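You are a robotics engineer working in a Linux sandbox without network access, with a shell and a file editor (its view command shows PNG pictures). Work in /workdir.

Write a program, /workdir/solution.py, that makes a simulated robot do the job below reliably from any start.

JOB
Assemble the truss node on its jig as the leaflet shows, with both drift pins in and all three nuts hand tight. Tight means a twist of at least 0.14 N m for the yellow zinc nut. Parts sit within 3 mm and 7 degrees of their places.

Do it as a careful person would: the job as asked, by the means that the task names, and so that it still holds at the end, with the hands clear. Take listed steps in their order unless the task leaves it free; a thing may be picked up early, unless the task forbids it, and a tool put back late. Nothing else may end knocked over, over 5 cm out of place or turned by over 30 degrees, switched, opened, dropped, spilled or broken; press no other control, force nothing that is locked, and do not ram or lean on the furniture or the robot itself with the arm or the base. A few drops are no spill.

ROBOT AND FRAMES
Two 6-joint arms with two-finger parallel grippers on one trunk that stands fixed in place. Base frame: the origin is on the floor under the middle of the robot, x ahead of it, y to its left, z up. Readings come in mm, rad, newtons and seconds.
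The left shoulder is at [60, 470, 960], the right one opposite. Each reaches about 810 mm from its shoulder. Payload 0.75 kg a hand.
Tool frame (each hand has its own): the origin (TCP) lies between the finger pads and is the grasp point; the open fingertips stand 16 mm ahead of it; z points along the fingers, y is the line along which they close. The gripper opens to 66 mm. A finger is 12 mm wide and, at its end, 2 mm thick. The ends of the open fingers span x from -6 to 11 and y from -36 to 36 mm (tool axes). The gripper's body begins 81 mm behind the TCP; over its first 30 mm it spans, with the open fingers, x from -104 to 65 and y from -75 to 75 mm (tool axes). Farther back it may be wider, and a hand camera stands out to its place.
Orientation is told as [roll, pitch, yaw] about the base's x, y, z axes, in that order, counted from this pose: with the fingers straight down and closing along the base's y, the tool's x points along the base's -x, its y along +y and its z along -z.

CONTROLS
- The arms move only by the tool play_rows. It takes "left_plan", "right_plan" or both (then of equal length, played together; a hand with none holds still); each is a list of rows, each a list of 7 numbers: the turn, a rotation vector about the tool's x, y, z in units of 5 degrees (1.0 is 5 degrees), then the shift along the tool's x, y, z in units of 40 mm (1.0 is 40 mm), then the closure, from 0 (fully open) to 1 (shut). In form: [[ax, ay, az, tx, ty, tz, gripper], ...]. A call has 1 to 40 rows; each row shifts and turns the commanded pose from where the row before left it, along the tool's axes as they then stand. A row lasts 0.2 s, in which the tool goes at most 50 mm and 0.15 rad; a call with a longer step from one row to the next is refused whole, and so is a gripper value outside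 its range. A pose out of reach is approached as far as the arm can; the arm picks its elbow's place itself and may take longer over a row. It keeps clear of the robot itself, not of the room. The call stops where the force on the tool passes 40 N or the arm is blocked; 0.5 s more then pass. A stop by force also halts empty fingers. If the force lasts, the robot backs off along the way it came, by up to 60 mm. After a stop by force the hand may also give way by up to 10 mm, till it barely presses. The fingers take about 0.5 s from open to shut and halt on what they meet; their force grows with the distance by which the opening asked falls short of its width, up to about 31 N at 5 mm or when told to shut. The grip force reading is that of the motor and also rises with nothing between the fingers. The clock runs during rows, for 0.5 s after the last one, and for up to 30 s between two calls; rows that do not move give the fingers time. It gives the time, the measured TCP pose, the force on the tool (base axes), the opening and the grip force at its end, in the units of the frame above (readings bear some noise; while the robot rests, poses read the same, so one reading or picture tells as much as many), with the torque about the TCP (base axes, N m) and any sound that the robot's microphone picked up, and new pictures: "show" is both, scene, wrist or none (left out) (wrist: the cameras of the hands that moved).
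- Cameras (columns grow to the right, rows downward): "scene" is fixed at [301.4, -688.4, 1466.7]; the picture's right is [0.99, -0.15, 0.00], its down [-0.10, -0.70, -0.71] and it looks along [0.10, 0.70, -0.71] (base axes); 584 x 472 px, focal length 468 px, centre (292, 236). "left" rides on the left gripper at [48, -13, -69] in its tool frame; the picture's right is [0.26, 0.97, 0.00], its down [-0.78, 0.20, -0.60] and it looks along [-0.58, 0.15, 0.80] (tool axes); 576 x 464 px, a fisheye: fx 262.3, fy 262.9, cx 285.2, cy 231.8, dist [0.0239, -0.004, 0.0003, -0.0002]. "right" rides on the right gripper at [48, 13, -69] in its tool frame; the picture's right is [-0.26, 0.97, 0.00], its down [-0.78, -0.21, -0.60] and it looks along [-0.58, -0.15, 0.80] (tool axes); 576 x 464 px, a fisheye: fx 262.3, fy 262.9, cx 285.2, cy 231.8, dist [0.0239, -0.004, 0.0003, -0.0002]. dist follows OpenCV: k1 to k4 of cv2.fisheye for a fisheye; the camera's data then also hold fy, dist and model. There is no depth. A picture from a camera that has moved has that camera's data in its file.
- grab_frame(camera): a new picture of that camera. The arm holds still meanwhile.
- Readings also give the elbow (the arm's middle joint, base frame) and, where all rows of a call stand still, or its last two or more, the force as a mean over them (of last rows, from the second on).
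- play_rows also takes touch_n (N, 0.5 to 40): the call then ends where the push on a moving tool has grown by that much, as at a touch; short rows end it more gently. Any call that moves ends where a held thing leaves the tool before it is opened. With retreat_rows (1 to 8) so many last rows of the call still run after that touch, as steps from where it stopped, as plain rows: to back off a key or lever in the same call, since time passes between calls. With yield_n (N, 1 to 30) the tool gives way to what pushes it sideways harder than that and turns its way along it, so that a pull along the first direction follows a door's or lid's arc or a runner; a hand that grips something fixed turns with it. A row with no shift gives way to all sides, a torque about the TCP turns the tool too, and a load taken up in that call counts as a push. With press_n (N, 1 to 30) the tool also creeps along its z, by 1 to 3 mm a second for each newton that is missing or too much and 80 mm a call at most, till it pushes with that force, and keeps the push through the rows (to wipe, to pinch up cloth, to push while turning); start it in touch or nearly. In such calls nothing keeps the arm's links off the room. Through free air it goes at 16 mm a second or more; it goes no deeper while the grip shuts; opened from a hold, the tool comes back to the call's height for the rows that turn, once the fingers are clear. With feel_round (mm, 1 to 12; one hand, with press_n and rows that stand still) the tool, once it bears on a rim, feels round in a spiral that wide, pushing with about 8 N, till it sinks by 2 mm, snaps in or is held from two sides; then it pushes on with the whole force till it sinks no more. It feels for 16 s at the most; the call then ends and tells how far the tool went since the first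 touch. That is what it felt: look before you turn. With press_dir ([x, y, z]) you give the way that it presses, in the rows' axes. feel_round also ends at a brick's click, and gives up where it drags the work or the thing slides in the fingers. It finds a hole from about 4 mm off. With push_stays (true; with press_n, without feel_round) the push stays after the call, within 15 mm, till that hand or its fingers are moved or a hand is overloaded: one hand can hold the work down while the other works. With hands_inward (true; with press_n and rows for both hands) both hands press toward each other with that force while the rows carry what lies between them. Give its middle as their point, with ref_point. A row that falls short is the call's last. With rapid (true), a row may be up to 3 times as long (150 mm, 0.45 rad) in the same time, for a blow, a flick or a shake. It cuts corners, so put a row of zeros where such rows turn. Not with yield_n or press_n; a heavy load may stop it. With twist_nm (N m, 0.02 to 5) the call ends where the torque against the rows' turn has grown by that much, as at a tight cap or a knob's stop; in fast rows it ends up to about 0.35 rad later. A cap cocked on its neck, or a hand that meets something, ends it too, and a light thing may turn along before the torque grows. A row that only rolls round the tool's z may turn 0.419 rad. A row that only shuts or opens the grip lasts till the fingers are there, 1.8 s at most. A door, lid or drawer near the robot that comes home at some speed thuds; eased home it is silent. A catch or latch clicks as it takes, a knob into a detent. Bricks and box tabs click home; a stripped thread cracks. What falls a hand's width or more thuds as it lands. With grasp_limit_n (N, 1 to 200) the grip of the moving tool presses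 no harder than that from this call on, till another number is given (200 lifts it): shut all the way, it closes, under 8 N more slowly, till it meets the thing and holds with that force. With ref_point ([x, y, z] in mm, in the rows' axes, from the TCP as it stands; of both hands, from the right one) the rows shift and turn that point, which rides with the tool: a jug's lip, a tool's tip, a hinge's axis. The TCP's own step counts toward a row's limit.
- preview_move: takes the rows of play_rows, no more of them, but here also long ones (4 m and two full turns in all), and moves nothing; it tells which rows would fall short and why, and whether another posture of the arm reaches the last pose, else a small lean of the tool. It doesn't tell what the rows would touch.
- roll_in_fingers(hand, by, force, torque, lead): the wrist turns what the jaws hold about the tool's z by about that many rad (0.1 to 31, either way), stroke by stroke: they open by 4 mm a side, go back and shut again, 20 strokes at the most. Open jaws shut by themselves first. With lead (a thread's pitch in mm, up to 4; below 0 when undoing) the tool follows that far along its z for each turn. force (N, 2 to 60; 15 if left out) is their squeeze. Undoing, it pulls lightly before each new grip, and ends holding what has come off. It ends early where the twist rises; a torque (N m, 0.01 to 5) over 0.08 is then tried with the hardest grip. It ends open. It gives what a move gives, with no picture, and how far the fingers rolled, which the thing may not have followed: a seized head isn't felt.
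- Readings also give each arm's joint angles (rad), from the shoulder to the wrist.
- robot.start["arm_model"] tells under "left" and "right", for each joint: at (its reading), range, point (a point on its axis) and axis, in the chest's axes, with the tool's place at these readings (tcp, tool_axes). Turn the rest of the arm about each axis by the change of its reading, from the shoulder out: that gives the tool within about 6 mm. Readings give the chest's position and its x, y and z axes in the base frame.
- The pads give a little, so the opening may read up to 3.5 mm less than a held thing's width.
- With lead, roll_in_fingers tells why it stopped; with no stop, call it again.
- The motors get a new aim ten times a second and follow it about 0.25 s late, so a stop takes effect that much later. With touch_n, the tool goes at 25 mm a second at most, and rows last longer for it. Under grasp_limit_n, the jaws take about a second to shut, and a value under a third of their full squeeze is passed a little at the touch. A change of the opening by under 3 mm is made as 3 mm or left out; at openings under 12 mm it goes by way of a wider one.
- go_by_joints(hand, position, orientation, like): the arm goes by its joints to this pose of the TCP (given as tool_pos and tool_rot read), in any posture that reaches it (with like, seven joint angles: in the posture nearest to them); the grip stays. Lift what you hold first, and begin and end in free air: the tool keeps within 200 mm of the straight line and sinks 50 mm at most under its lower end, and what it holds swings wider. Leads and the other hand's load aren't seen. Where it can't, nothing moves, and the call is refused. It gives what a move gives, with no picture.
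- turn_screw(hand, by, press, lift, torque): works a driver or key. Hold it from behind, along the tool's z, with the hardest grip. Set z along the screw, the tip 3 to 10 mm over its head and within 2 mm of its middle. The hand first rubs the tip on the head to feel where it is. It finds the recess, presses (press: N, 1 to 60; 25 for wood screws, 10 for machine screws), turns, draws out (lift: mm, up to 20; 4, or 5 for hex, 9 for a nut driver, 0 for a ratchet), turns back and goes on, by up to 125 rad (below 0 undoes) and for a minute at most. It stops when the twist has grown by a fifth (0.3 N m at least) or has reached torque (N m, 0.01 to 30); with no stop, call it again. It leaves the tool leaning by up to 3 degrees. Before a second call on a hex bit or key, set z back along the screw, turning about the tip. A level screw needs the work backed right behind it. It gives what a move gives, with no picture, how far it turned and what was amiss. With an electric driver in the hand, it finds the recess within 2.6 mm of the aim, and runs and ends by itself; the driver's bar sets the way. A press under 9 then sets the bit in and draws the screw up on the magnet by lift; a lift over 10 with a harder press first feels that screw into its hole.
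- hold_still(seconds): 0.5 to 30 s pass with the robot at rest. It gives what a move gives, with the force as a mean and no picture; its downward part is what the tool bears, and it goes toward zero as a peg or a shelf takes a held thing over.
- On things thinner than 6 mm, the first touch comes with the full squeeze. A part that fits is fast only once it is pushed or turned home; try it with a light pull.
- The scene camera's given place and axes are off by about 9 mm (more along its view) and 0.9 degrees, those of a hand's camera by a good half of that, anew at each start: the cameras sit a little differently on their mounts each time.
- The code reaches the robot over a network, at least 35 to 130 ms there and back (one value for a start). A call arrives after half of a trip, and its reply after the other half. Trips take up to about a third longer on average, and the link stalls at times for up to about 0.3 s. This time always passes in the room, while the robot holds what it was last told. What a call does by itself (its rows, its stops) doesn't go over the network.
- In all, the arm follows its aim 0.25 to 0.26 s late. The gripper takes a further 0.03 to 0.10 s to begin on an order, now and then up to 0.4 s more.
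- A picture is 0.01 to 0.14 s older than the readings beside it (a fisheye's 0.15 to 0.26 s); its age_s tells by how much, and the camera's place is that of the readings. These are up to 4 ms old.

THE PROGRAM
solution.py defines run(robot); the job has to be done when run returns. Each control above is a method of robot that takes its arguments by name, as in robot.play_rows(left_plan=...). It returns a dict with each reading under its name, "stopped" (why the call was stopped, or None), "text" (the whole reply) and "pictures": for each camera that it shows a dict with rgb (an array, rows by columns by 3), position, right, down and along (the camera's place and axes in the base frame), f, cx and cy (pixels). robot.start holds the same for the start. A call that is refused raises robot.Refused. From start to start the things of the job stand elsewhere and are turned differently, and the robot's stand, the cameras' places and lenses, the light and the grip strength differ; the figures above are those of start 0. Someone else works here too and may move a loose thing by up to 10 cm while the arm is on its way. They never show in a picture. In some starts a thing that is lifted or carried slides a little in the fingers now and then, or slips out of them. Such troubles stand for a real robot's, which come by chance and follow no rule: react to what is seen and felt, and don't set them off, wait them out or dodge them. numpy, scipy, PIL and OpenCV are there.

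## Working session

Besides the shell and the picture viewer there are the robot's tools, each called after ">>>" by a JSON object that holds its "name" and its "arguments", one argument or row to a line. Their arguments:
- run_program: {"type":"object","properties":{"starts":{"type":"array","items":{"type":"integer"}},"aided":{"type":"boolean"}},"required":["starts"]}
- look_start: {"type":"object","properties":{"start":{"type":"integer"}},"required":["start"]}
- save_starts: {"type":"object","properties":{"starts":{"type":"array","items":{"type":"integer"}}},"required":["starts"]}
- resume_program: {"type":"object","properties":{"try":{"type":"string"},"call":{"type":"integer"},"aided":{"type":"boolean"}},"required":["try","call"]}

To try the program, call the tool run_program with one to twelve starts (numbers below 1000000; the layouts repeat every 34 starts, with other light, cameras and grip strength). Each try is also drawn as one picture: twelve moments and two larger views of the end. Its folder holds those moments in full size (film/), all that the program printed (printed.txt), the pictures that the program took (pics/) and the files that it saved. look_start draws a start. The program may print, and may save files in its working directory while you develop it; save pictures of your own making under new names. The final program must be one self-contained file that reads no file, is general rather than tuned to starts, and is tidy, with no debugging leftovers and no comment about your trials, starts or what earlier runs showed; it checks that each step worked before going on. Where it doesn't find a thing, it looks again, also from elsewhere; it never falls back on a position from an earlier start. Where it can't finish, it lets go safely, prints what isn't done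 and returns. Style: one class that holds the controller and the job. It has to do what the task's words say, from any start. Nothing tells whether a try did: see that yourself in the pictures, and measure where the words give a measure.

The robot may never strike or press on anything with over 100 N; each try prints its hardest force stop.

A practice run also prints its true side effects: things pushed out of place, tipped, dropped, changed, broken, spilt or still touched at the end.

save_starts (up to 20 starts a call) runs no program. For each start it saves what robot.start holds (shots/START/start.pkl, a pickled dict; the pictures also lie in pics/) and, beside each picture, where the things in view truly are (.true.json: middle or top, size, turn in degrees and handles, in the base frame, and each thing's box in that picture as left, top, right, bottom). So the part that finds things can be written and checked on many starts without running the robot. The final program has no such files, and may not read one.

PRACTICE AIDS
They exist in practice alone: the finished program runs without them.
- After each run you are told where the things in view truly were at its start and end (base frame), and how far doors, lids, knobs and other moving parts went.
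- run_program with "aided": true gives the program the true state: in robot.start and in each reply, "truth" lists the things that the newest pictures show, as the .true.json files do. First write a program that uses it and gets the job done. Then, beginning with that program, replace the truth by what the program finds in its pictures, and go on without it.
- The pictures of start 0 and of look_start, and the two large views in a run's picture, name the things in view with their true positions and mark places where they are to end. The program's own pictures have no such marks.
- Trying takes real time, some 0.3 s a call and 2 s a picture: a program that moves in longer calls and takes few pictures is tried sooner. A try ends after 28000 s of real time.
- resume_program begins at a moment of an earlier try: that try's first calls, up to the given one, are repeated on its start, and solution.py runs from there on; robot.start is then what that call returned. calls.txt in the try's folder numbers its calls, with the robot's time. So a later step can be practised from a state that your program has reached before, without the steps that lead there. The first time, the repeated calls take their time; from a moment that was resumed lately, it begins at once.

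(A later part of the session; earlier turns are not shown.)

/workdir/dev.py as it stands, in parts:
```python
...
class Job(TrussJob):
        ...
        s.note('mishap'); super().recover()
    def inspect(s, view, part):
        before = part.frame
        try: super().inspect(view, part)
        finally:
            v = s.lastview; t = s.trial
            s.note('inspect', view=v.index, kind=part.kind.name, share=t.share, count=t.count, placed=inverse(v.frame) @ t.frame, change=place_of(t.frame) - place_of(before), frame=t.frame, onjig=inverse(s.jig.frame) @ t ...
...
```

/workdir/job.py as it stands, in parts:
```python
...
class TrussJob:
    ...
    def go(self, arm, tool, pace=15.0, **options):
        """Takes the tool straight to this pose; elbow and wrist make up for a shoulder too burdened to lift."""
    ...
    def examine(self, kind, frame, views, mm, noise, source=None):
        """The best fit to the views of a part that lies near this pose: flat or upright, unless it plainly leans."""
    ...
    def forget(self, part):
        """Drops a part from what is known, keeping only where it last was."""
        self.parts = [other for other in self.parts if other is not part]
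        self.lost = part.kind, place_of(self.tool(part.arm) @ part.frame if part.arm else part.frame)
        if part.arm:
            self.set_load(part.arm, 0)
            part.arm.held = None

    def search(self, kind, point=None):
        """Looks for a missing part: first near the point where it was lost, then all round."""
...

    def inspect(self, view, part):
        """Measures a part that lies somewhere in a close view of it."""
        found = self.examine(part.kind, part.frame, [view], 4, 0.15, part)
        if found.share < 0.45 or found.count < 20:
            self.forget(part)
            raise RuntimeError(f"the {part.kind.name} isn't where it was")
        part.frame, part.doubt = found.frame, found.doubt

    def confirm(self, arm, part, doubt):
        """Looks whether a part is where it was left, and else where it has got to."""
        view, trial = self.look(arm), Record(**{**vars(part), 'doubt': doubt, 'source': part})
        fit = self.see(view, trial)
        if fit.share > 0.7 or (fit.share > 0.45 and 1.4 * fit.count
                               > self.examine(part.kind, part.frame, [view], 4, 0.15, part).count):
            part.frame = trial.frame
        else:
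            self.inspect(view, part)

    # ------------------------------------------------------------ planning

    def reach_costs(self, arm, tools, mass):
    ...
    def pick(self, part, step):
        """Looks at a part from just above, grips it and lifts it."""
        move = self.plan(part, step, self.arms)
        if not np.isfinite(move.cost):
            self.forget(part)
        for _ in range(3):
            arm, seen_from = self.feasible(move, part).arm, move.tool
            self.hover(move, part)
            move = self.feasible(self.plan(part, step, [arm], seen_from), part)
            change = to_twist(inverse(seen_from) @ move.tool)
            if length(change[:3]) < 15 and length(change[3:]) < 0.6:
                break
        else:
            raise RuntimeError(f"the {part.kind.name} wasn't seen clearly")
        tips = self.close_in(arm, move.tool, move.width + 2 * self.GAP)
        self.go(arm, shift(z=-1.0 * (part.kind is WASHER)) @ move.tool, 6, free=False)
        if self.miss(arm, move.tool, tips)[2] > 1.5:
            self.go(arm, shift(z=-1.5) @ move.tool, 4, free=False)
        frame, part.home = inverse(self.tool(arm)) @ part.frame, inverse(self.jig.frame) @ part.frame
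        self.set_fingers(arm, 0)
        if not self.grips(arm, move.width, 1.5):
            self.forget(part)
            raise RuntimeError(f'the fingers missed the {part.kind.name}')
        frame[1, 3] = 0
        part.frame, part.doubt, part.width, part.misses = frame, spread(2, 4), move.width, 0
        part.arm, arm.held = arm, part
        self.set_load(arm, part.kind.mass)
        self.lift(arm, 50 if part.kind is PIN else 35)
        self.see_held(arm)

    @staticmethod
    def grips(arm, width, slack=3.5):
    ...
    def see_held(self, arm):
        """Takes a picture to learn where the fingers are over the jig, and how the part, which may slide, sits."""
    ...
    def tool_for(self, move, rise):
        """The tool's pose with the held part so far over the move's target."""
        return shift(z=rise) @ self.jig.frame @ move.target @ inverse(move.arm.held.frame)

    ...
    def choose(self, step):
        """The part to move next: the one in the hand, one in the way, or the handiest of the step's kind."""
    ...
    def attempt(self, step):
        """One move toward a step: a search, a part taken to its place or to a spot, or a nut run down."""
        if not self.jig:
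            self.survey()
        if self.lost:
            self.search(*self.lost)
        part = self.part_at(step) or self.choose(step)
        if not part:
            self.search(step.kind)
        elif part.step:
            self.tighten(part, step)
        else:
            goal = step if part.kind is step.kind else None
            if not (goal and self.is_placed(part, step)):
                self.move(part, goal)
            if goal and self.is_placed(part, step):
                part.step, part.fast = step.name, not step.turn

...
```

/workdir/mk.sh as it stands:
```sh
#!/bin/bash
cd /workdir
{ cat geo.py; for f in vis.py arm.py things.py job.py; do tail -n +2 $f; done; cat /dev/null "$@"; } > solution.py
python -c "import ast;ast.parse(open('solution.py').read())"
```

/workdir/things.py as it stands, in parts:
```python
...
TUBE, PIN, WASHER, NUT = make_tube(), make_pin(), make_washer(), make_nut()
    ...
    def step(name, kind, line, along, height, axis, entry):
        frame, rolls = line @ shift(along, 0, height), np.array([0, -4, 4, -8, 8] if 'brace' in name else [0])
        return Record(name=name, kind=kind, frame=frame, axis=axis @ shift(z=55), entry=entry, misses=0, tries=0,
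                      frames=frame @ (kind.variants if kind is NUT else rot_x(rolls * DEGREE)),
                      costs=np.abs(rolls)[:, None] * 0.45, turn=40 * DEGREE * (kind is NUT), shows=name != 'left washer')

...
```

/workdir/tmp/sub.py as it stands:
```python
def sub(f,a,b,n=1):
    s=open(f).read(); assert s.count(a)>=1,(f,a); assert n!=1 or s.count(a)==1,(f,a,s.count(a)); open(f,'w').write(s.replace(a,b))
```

```bash
cd /workdir && cat geo.py vis.py
```

```text
"""Assembles the truss node on its jig: tube strut, braces, drift pins, washers and nuts, in that order.

The jig, the parts and the fingers are fitted to the edges in the cameras' pictures. The fits of the jig and the
fingers calibrate the arms as the work goes on. Lengths are in mm, angles in rad; a pose is a 4 x 4 matrix.
"""
from itertools import combinations
from types import SimpleNamespace as Record

import cv2
import numpy as np
from scipy.linalg import block_diag
from scipy.spatial.transform import Rotation

DEGREE = np.pi / 180


# ---------------------------------------------------------------- poses

def shift(x=0.0, y=0.0, z=0.0):
    at = np.stack(np.broadcast_arrays(x, y, z), -1)
    out = np.tile(np.eye(4), at.shape[:-1] + (1, 1))
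    out[..., :3, 3] = at
    return out


def pose(at, axes):
    out = shift(*np.moveaxis(np.asarray(at, float), -1, 0))
    out[..., :3, :3] = axes
    return out


def turn_about(axis, angle):
    out, (i, j) = np.tile(np.eye(4), np.shape(angle) + (1, 1)), ((1, 2), (2, 0), (0, 1))[axis]
    out[..., i, i] = out[..., j, j] = np.cos(angle)
    out[..., j, i], out[..., i, j] = np.sin(angle), -np.sin(angle)
    return out


def rot_x(angle):
    return turn_about(0, angle)


def rot_y(angle):
    return turn_about(1, angle)


def rot_z(angle):
    return turn_about(2, angle)


def turns(count):
    """Equal steps round a full turn."""
    return np.arange(count) * 2 * np.pi / count


def inverse(frame):
    back = np.swapaxes(frame[..., :3, :3], -1, -2)
    return pose(-(back @ frame[..., :3, 3:])[..., 0], back)


def carry(frame, points):
    """Rows of points, taken from the frame (or from each of a stack of frames) to its parent."""
    return np.asarray(points, float) @ np.swapaxes(frame[..., :3, :3], -1, -2) + frame[..., None, :3, 3]


def place_of(frame):
    return frame[..., :3, 3]


def from_twist(twist):
    """Pose from six numbers: a shift, then a rotation vector."""
    twist = np.array(twist, float)
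    return pose(twist[..., :3], Rotation.from_rotvec(twist[..., 3:]).as_matrix())


def to_twist(frame):
    return np.concatenate([place_of(frame), Rotation.from_matrix(frame[..., :3, :3]).as_rotvec()], -1)


def adjoint(frame):
    """Takes a small twist from the frame's own axes to its parent's."""
    out = np.zeros((6, 6))
    out[:3, :3] = out[3:, 3:] = frame[:3, :3]
    out[:3, 3:] = np.cross(frame[:3, 3], frame[:3, :3].T).T
    return out


def spread(mm, degrees):
    """Covariance of a twist from standard deviations along and about the axes."""
    return np.diag(np.r_[np.ones(3) * mm, np.ones(3) * degrees * DEGREE] ** 2)


def length(vectors):
    return np.linalg.norm(vectors, axis=-1)


def unit(vectors):
    return vectors / np.maximum(length(vectors), 1e-12)[..., None]


def wrap(angle, period=2 * np.pi):
    return (angle + period / 2) % period - period / 2


def ramp(value, low, high):
    """0 at low, 1 at high, straight in between."""
    return np.clip((value - low) / (high - low), 0, 1)


def heading(frame):
    return np.arctan2(frame[..., 1, 0], frame[..., 0, 0])


def lean(frame):
    """Angle between the frame's z and the vertical, whichever way up."""
    return np.arccos(np.minimum(np.abs(frame[..., 2, 2]), 1))


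def unlikeness(frames, other):
    """About the angle by which each frame is turned from the other."""
    return length(frames[..., :3, :3] - other[:3, :3]).max(-1)


def levelled(frame):
    return shift(*place_of(frame)) @ rot_z(heading(frame))


def tipped(frame, turn):
    """The pose with its z laid level, and then turned about the vertical."""
    return shift(*place_of(frame)) @ rot_z(np.arctan2(frame[0, 2], -frame[1, 2]) + turn) @ rot_x(np.pi / 2)


def mirrored(frame, eye):
    """The other pose in which a flat thing has nearly the same outline from this eye."""
    sight = unit(eye - place_of(frame))
    flip = np.eye(3) - 2 * np.outer(sight, sight)
    return pose(place_of(frame), flip @ frame[:3, :3] * (1, 1, -1))


# ---------------------------------------------------------------- shapes

BLUE, RED, YELLOW, ZINC, GREY, DARK, WOOD = range(7)


def grid(*axes):
    return np.stack(np.meshgrid(*axes), -1).reshape(-1, len(axes)).astype(float)


def ring(outline, z):
    return np.c_[np.asarray(outline, float), np.full(len(outline), float(z))]


def circle(radius, corners=32, centre=(0, 0)):
    return np.c_[np.cos(turns(corners)), np.sin(turns(corners))] * radius + centre


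def oblong(x0, x1, y0, y1, bevel=0.0):
    if not bevel:
        return np.array([[x0, y0], [x1, y0], [x1, y1], [x0, y1]], float)
    return np.array([[x0 + bevel, y0], [x1 - bevel, y0], [x1, y0 + bevel], [x1, y1 - bevel],
                     [x1 - bevel, y1], [x0 + bevel, y1], [x0, y1 - bevel], [x0, y0 + bevel]], float)


def solid(rings, paint, step=3.0, creases=False):
    """Convex solid through stacked rings of corners, with points along its edges to look for."""
    corners = np.array(rings, float)
    ahead = np.roll(corners, -1, axis=1)
    middle = corners.mean((0, 1))
    sides = np.cross(ahead[1:] - corners[:-1], corners[1:] - ahead[:-1])
    caps = np.cross(corners[[0, -1]] - middle, ahead[[0, -1]] - middle).sum(1)[:, None] + 0 * sides[:1]
    normals = unit(np.concatenate([caps[:1], sides, caps[1:]]))
    anchors = np.concatenate([corners[:1], corners[:-1], corners[-1:]])
    normals *= np.sign(((anchors - middle) * normals).sum(-1, keepdims=True))
    planes = np.concatenate([normals, -(normals * anchors).sum(-1, keepdims=True)], -1)
    start, end, face_a, face_b = (np.concatenate([a.reshape(-1, 3), b.reshape(-1, 3)]) for a, b in (
        (corners, corners[:-1]), (ahead, corners[1:]),
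        (normals[:-1], normals[1:-1]), (normals[1:], np.roll(normals[1:-1], 1, axis=1))))
    counts = np.maximum(1, np.round(length(end - start) / step)).astype(int)
    edge = np.repeat(np.arange(len(counts)), counts)
    along = np.concatenate([(np.arange(n) + 0.5) / n for n in counts])[:, None]
    hull = Record(planes=np.vstack([planes[0, :1], planes[1:-1].reshape(-1, 4), planes[-1, :1]]),
                  corners=corners.reshape(-1, 3), paint=paint)
    return Record(points=start[edge] + (end - start)[edge] * along, tangent=unit(end - start)[edge],
                  face_a=face_a[edge], face_b=face_b[edge], paint=np.full(len(edge), paint),
                  crease=((face_a * face_b).sum(1) < 0.8)[edge] & creases, hulls=[hull])


def prism(outline, z0, z1, paint, **options):
    return solid([ring(outline, z0), ring(outline, z1)], paint, **options)


def block(x0, x1, y0, y1, z0, z1, paint=WOOD, **options):
    return prism(oblong(x0, x1, y0, y1), z0, z1, paint, **options)


def bore(radius, z0, z1, paint, centre=(0, 0), corners=24):
    """The two rims of a hole along z."""
    rim = circle(1.0, corners)
    inward = np.tile(ring(-rim, 0), (2, 1))
    face = np.repeat([[0, 0, -1.0], [0, 0, 1.0]], corners, axis=0)
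    return Record(points=np.vstack([ring(rim * radius + centre, z0), ring(rim * radius + centre, z1)]),
                  tangent=np.cross(face, inward), face_a=face, face_b=inward,
                  paint=np.full(2 * corners, paint), crease=np.ones(2 * corners, bool), hulls=[])


def join(*shapes):
    out = Record(hulls=[hull for shape in shapes for hull in shape.hulls])
    for name in ('points', 'tangent', 'face_a', 'face_b', 'paint', 'crease'):
        setattr(out, name, np.concatenate([getattr(shape, name) for shape in shapes]))
    return out


def moved_hulls(hulls, frame):
    back = inverse(frame)
    return [Record(planes=hull.planes @ back, corners=carry(frame, hull.corners), paint=hull.paint) for hull in hulls]


def moved(shape, frame):
    turn = frame[:3, :3].T
    return Record(points=carry(frame, shape.points), tangent=shape.tangent @ turn, face_a=shape.face_a @ turn,
                  face_b=shape.face_b @ turn, paint=shape.paint, crease=shape.crease,
                  hulls=moved_hulls(shape.hulls, frame))


def distance(points, hulls):
    """About how far each point lies outside the hulls; below zero inside."""
    return np.min([(points @ hull.planes[:, :3].T + hull.planes[:, 3]).max(-1) for hull in hulls], 0)


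def nearness(points, hulls, far):
    """Like distance, but quick for many points: those further off than far are all given as far."""
    flat = points.reshape(-1, 3).astype(np.float32)
    out, low, high = np.full(len(flat), far, float), flat.min(0, initial=1e9), flat.max(0, initial=-1e9)
    for hull in hulls:
        box_low, box_high = hull.corners.min(0) - far, hull.corners.max(0) + far
        if (box_low < high).all() and (box_high > low).all():
            near = np.flatnonzero(flat[:, 2] < box_high[2])
            near = near[((flat[near] > box_low) & (flat[near] < box_high)).all(1)]
            out[near] = np.minimum(out[near], distance(flat[near], [hull]))
    return out.reshape(points.shape[:-1])


def hidden(eye, points, hulls, margin=0.0):
    """Which points lie behind one of the hulls, grown by the margin, as seen from the eye."""
    out = np.zeros(len(points), bool)
    for hull in hulls:
        height = hull.planes[:, :3] @ eye + hull.planes[:, 3] - margin
        slope = (points - eye) @ hull.planes[:, :3].T
        cut = -height / np.where(np.abs(slope) < 1e-9, 1e-9, slope)
        enter = np.maximum(np.where(slope < 0, cut, 0).max(1), 0)
        out |= enter < np.minimum(np.where(slope < 0, np.inf, cut).min(1), 1)
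    return out


def thinned(points, gap):
    """One of the points from each cell of a grid."""
    return points[np.unique(np.floor(points / gap), axis=0, return_index=True)[1]]
from geo import *


# ---------------------------------------------------------------- pictures

def make_view(picture, gains=1):
    """A fisheye picture with its lens and the camera's pose as the robot gives it."""
    axes = Rotation.from_matrix(np.array([picture['right'], picture['down'], picture['along']]).T).as_matrix()
    return Record(rgb=cv2.GaussianBlur(picture['rgb'].astype(np.float32), (0, 0), 0.7) * gains,
                  centre=np.array([picture['cx'], picture['cy']]), focal=np.array([picture['f'], picture['fy']]),
                  bend=np.r_[picture['dist'][::-1], 1], frame=pose(picture['position'], axes),
                  fingers=[], paints=None, open=None)


def project(view, points):
    """Pixels of points given in the camera's frame."""
    radius = np.maximum(np.hypot(points[..., 0], points[..., 1]), 1e-9)
    angle = np.arctan2(radius, points[..., 2])
    bent = angle * np.polyval(view.bend, np.minimum(angle, 1.6) ** 2)
    return points[..., :2] * (bent / radius)[..., None] * view.focal + view.centre


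def rays(view, pixels):
    """Directions of pixels in the camera's frame."""
    flat = (np.asarray(pixels, float) - view.centre) / view.focal
    angle = bent = length(flat)[..., None]
    for _ in range(5):
        angle = bent / np.polyval(view.bend, angle ** 2)
    return np.concatenate([unit(flat) * np.sin(angle), np.cos(angle)], -1)


def sample(image, pixels):
    pixels = np.asarray(pixels, np.float32)
    return cv2.remap(image, pixels[..., 0], pixels[..., 1], cv2.INTER_LINEAR, borderMode=cv2.BORDER_REPLICATE)


def in_picture(view, pixels, border=4):
    height, width = view.rgb.shape[:2]
    inside = ((pixels > border) & (pixels < (width - 1 - border, height - 1 - border))).all(-1)
    return inside & (length(pixels - view.centre) < 283 - border)


def paints(rgb):
    """How much each colour looks like each paint, from 0 to 1, along a new last axis."""
    logs, bright = np.log(rgb + 4), rgb.max(-1)
    red, blue = logs[..., 0] - logs[..., 1], logs[..., 2] - logs[..., 1]
    return np.stack([
        ramp(blue - red, 0.3, 0.6) * ramp(blue, 0.0, 0.12) * ramp(bright, 35, 55),
        ramp(red + 0.6 * blue, 0.2, 0.34) * ramp(bright, 40, 60),
        ramp(-blue, 0.55, 0.75) * ramp(bright, 70, 100),
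        np.maximum(ramp(-blue - 0.8 * np.maximum(red, -0.15), 0.22, 0.42), ramp(-blue, 0.55, 0.7)) * ramp(bright, 25, 40),
        ramp(np.hypot(red - 0.03, blue + 0.03), 0.27, 0.15) * ramp(bright, 45, 70),
        1 - ramp(bright, 50, 85),
        ramp(np.hypot(red - 0.26, 0.7 * (blue + 0.35)), 0.22, 0.14) * ramp(bright, 45, 70)], -1)


def uncovered(view, hulls, margin):
    """Which pixels lie within the lens's rim and show none of these hulls, given in the camera's frame."""
    height, width = view.rgb.shape[:2]
    pixels = np.stack(np.meshgrid(np.arange(1.5, width, 4), np.arange(1.5, height, 4)), -1)
    behind = hidden(np.zeros(3), 2000 * rays(view, pixels.reshape(-1, 2)), hulls, margin)
    free = in_picture(view, pixels, 3) & ~behind.reshape(pixels.shape[:2])
    return cv2.resize(free.astype(np.float32), (width, height)) > 0.9


def paint_maps(view):
    """The paints of each pixel, and which pixels count: not those of the fingers."""
    if view.paints is None:
        view.paints = paints(view.rgb)
    if view.open is None:
        view.open = uncovered(view, view.fingers, 1.0)
    return view.paints, view.open


def pixels_at(view, points):
    """Rows and columns of those of the points, given in the base frame, that fall on pixels which count."""
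    pixels = project(view, carry(inverse(view.frame), points))
    columns, rows = np.round(pixels[in_picture(view, pixels, 12)]).astype(int).T
    free = paint_maps(view)[1][rows, columns]
    return rows[free], columns[free]


def colours_at(view, points, paint):
    """The colours of those of the points that show this paint."""
    pixels = pixels_at(view, points)
    return view.rgb[pixels][view.paints[pixels][:, paint] > 0.5]


def paint_share(views, points, paint):
    """The share of the points that show this paint, or about a half if the views show few of them."""
    values = np.concatenate([paint_maps(view)[0][pixels_at(view, points)][:, paint] for view in views])
    return (values.sum() + 1) / (len(values) + 2)


def without(view, hulls, margin=2.0):
    """A copy of the view in which the pixels of these hulls, given in the base frame, don't count."""
    free = paint_maps(view)[1] & uncovered(view, moved_hulls(hulls, inverse(view.frame)), margin)
    return Record(**{**vars(view), 'open': free})


# ---------------------------------------------------------------- finding things by their paint

def make_probe(inside, paint, around=np.zeros((0, 3)), around_paint=BLUE):
    """Points that should show their paint, and points round them that should not."""
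    return Record(points=np.vstack([inside, around]),
                  paint=np.r_[np.broadcast_to(paint, len(inside)), np.broadcast_to(around_paint, len(around))],
                  weight=np.r_[np.full(len(inside), 1 / len(inside)), np.full(len(around), -1 / max(len(around), 1))])


def evidence(views, kind, poses):
    """How well the paints of the kind's probe show at each pose, summed over the views: 1 for each perfect match."""
    total, probe = np.zeros(len(poses)), kind.probe
    for view in views:
        maps, free = paint_maps(view)
        pixels = project(view, carry(inverse(view.frame) @ poses, probe.points))
        columns, rows = (np.clip(pixels[..., i] + 0.5, 0, free.shape[1 - i] - 1).astype(int) for i in (0, 1))
        value = (maps[rows, columns, probe.paint] - 0.2 * (probe.weight > 0)) * free[rows, columns]
        total += value @ probe.weight / 0.8
    return total


def overlap(views, kind, poses):
    """For each pose: the pixels within the kind's silhouette that show its paint, less those that don't."""
    total = np.zeros(len(poses))
    for view in views:
        maps, free = paint_maps(view)
        corners = [project(view, carry(inverse(view.frame) @ poses, hull.corners)) for hull in kind.shape.hulls]
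        low = np.clip(np.hstack(corners).min((0, 1)), 0, np.array(free.shape[::-1]) - 1).astype(int)
        high = np.maximum(np.hstack(corners).max((0, 1)).astype(int), low) + 1
        window = np.s_[low[1]:high[1], low[0]:high[0]]
        gain = (2 * maps[window][..., kind.paint] - 1) * free[window]
        for index, pieces in enumerate(zip(*(np.round(piece - low).astype(np.int32) for piece in corners))):
            mask = np.zeros(gain.shape, np.uint8)
            for piece in pieces:
                cv2.fillConvexPoly(mask, cv2.convexHull(piece), 1)
            total[index] += cv2.mean(gain, mask)[0] * cv2.countNonZero(mask)
    return total


def climb(rate, views, kind, start, doubt, random, rounds=6, count=150):
    """The pose near the start that rates best, by evidence or by overlap, and its rating."""
    best, score = start, rate(views, kind, start[None])[0]
    for _ in range(rounds):
        twists = random.normal(size=(count, 6)) @ np.linalg.cholesky(doubt).T
        scores = rate(views, kind, start @ from_twist(twists))
        leaders = np.argsort(-scores)[:count // 8]
        if scores[leaders[0]] > score:
            best, score = start @ from_twist(twists[leaders[0]]), scores[leaders[0]]
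        start = start @ from_twist(twists[leaders].mean(0))
        doubt = 0.25 * doubt + 0.75 * twists[leaders].T @ twists[leaders] / len(leaders)
    return best, score


def painted_spots(view, paint, low, high, area, count, random):
    """Points between two heights behind each patch of this paint that could be part of a thing of this area."""
    maps, free = paint_maps(view)
    _, _, stats, centres = cv2.connectedComponentsWithStats(((maps[..., paint] > 0.5) & free).astype(np.uint8))
    eye, sizes = place_of(view.frame), stats[1:, cv2.CC_STAT_AREA]
    dip = -(rays(view, centres[1:]) @ view.frame[2, :3])
    seen = sizes * ((eye[2] - low) / np.maximum(dip, 0.1) / view.focal[0]) ** 2
    patches = np.repeat(1 + np.flatnonzero((dip > 0.3) & (sizes >= 12) & (seen > area / 12) & (seen < 4 * area)), count)
    pixels = centres[patches] + stats[patches, 2:4] * random.normal(0, 0.12, (len(patches), 2))
    directions = rays(view, pixels) @ view.frame[:3, :3].T
    return eye + directions * ((random.uniform(low, high, len(patches)) - eye[2]) / directions[:, 2])[:, None]


# ---------------------------------------------------------------- fitting things to their edges

def outline(view, shape, placed, blockers=()):
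    """The shape's edge points that the camera can see, their pixels and the outward normals in the picture."""
    eye = place_of(inverse(placed))
    sight = unit(eye - shape.points)
    front_a, front_b = (sight * shape.face_a).sum(1), (sight * shape.face_b).sum(1)
    rim = (front_a > 0) != (front_b > 0)
    keep = np.flatnonzero(rim | shape.crease & (front_a > 0))
    points = carry(placed, shape.points[keep])
    pixels = project(view, points)
    seen = in_picture(view, pixels) & (points[:, 2] > 5)
    keep, points, pixels = keep[seen], points[seen], pixels[seen]
    seen = ~hidden(eye, shape.points[keep] + 0.3 * sight[keep], shape.hulls, -0.05)
    seen &= ~hidden(np.zeros(3), points * 0.99, blockers, 0.5)
    keep, points, pixels = keep[seen], points[seen], pixels[seen]
    ahead = project(view, points + 0.1 * shape.tangent[keep] @ placed[:3, :3].T) - pixels
    normals = unit(ahead[:, ::-1] * (1, -1))
    outward = np.where(rim[keep, None] & ~shape.crease[keep, None], shape.face_a[keep] + shape.face_b[keep],
                       np.where(front_a[keep, None] > 0, shape.face_b[keep], shape.face_a[keep]))
    outside = project(view, points + 0.1 * outward @ placed[:3, :3].T) - pixels
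    return keep, pixels, normals * np.sign((outside * normals).sum(1))[:, None]


def edge_scores(view, shape, keep, pixels, normals, reach):
    """How well each half-pixel step along each normal looks like that edge."""
    steps = np.arange(-2 * reach - 5, 2 * reach + 6) * 0.5
    line = pixels[:, None] + normals[:, None] * steps[:, None]
    side = normals[:, None, ::-1] * (1, -1)
    rgb = (sample(view.rgb, line + side) + sample(view.rgb, line) + sample(view.rgb, line - side)) / 3
    kinds = paints(rgb)
    own = np.take_along_axis(kinds, shape.paint[keep, None, None], 2)[..., 0]
    slope = length(rgb[:, 7:-3] - rgb[:, 3:-7])
    strength = slope / (slope + 12 + 0.1 * rgb[:, 5:-5].max(2))
    differs = np.where(shape.crease[keep, None], 1 - 0.4 * own[:, 10:],
                       (1 - own[:, 10:]) * (1 - 0.8 * kinds[:, 10:, DARK]))
    score = strength * own[:, :-10] * differs * in_picture(view, line[:, 5:-5], 2)
    return steps[5:-5], score, slope


def find_edges(view, shape, keep, pixels, normals, reach):
    """Distance along each normal to the best matching edge, and how far to trust it."""
    steps, score, slope = edge_scores(view, shape, keep, pixels, normals, reach + 1)
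    peak = (slope[:, 1:-1] >= slope[:, :-2]) & (slope[:, 1:-1] > slope[:, 2:])
    score = score[:, 1:-1] * peak
    best = (score * np.exp(-0.5 * (steps[1:-1] / (0.8 * reach)) ** 2)).argmax(1)
    rows = np.arange(len(best))
    before, at, after = (slope[rows, best + i] for i in range(3))
    offset = steps[best + 1] + 0.25 * (after - before) / np.maximum(2 * at - before - after, 1e-3)
    return np.clip(offset, -reach - 1, reach + 1), ramp(score[rows, best], 0.08, 0.45)


def edge_jacobian(view, placed, points, normals):
    """Change of each point's distance along its normal with a twist of the shape."""
    inside = carry(placed, points)
    base = project(view, inside)
    slope = np.stack([((project(view, inside + 0.01 * axis) - base) * normals).sum(1) * 100
                      for axis in placed[:3, :3].T], 1)
    return np.c_[slope, np.cross(points, slope)]


def track(view, shape, guess, doubt, blockers=(), reaches=(12, 8, 5, 3, 2), start=None):
    """Fits the shape's pose in the camera's frame to the picture's edges, from a guess with this covariance."""
    placed, prior = guess if start is None else start, np.linalg.inv(doubt)
    fit = Record(placed=guess, doubt=doubt, count=0.0, share=0.0, seen=0)
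    for reach in reaches:
        keep, pixels, normals = outline(view, shape, placed, blockers)
        if len(keep) < 6:
            break
        offset, trust = find_edges(view, shape, keep, pixels, normals, reach)
        jacobian = edge_jacobian(view, placed, shape.points[keep], normals)
        away, step = to_twist(inverse(placed) @ guess), np.zeros(6)
        for width in np.geomspace(reach, max(0.5, reach / 6), 5):
            weight = trust / (1 + ((offset - jacobian @ step) / width) ** 2) ** 2
            weight /= (width + 0.3) ** 2 * max(1, np.sqrt(weight.sum() / 25))
            after = np.linalg.inv((jacobian.T * weight) @ jacobian + prior)
            step = after @ ((jacobian.T * weight) @ offset + prior @ away)
        placed = placed @ from_twist(step)
        count = (trust * (np.abs(offset - jacobian @ step) < 1)).sum()
        fit = Record(placed=placed, doubt=after, count=count, share=count / len(keep), seen=len(keep))
    return fit


def absorb(doubt, slope, expected, guess, fit):
    """Kalman step of a state that moves a shape's pose by this slope: its change and its new covariance."""
    gain = doubt @ slope.T @ np.linalg.inv(expected)
    after = doubt - gain @ (expected - fit.doubt) @ gain.T
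    return gain @ to_twist(inverse(guess) @ fit.placed), (after + after.T) / 2
```

```bash
cd /workdir && cat > tmp/e.py <<'EOF'
exec(open('tmp/sub.py').read())
sub('job.py', '''    def inspect(self, view, part):
        """Measures a part that lies somewhere in a close view of it."""
        found = self.examine(part.kind, part.frame, [view], 4, 0.15, part)
        if found.share < 0.45 or found.count < 20:
            self.forget(part)
            raise RuntimeError(f"the {part.kind.name} isn't where it was")
        part.frame, part.doubt = found.frame, found.doubt

    def confirm(self, arm, part, doubt):
        """Looks whether a part is where it was left, and else where it has got to."""
''', '''    def inspect(self, view, part, felt=False):
        """Measures a part in a close view of it; if it doesn't show, and hasn't been felt there, it is lost."""
        found = self.examine(part.kind, part.frame, [view], 4, 0.15, part)
        if found.share > 0.45 and found.count > 20:
            part.frame, part.doubt = found.frame, found.doubt
        elif not felt:
            self.forget(part)
            raise RuntimeError(f"the {part.kind.name} isn't where it was")

    def confirm(self, arm, part, doubt):
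        """Looks whether a part is at the place where it was fitted, and else where it has got to."""
''')
sub('job.py', '''        else:
            self.inspect(view, part)

    # ------------------------------------------------------------ planning''', '''        else:
            self.inspect(view, part, felt=part.kind is NUT)

    # ------------------------------------------------------------ planning''')
sub('job.py', '''        if not part:
            self.search(step.kind)
        elif part.step:
''', '''        if not part:
            self.search(step.kind)
            if step.turn and step.reached and not self.choose(step):
                # A nut may not show against the yellow brace, so the fingers feel for it on the stud.
                self.parts.append(Record(kind=NUT, frame=self.jig.frame @ step.frame, arm=None, step=step.name, fast=False))
        elif part.step:
''')
sub('job.py', '''        self.see_held(arm)
        self.go(arm, self.tool_for(move, entry + (13 if step else 6)), 10)
''', '''        self.see_held(arm)
        self.go(arm, self.tool_for(move, entry + (13 if step else 6)), 10)
''')
sub('job.py', "if step.turn and step.reached and not self.choose(step):", "if step.turn and step.tries > 1 and not self.choose(step):")
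sub('dev.py', "def inspect(s, view, part):\n        before = part.frame\n        try: super().inspect(view, part)", "def inspect(s, view, part, felt=False):\n        before = part.frame\n        try: super().inspect(view, part, felt)")
EOF
python tmp/e.py && ./mk.sh dev.py
```

```text
(no output)
```

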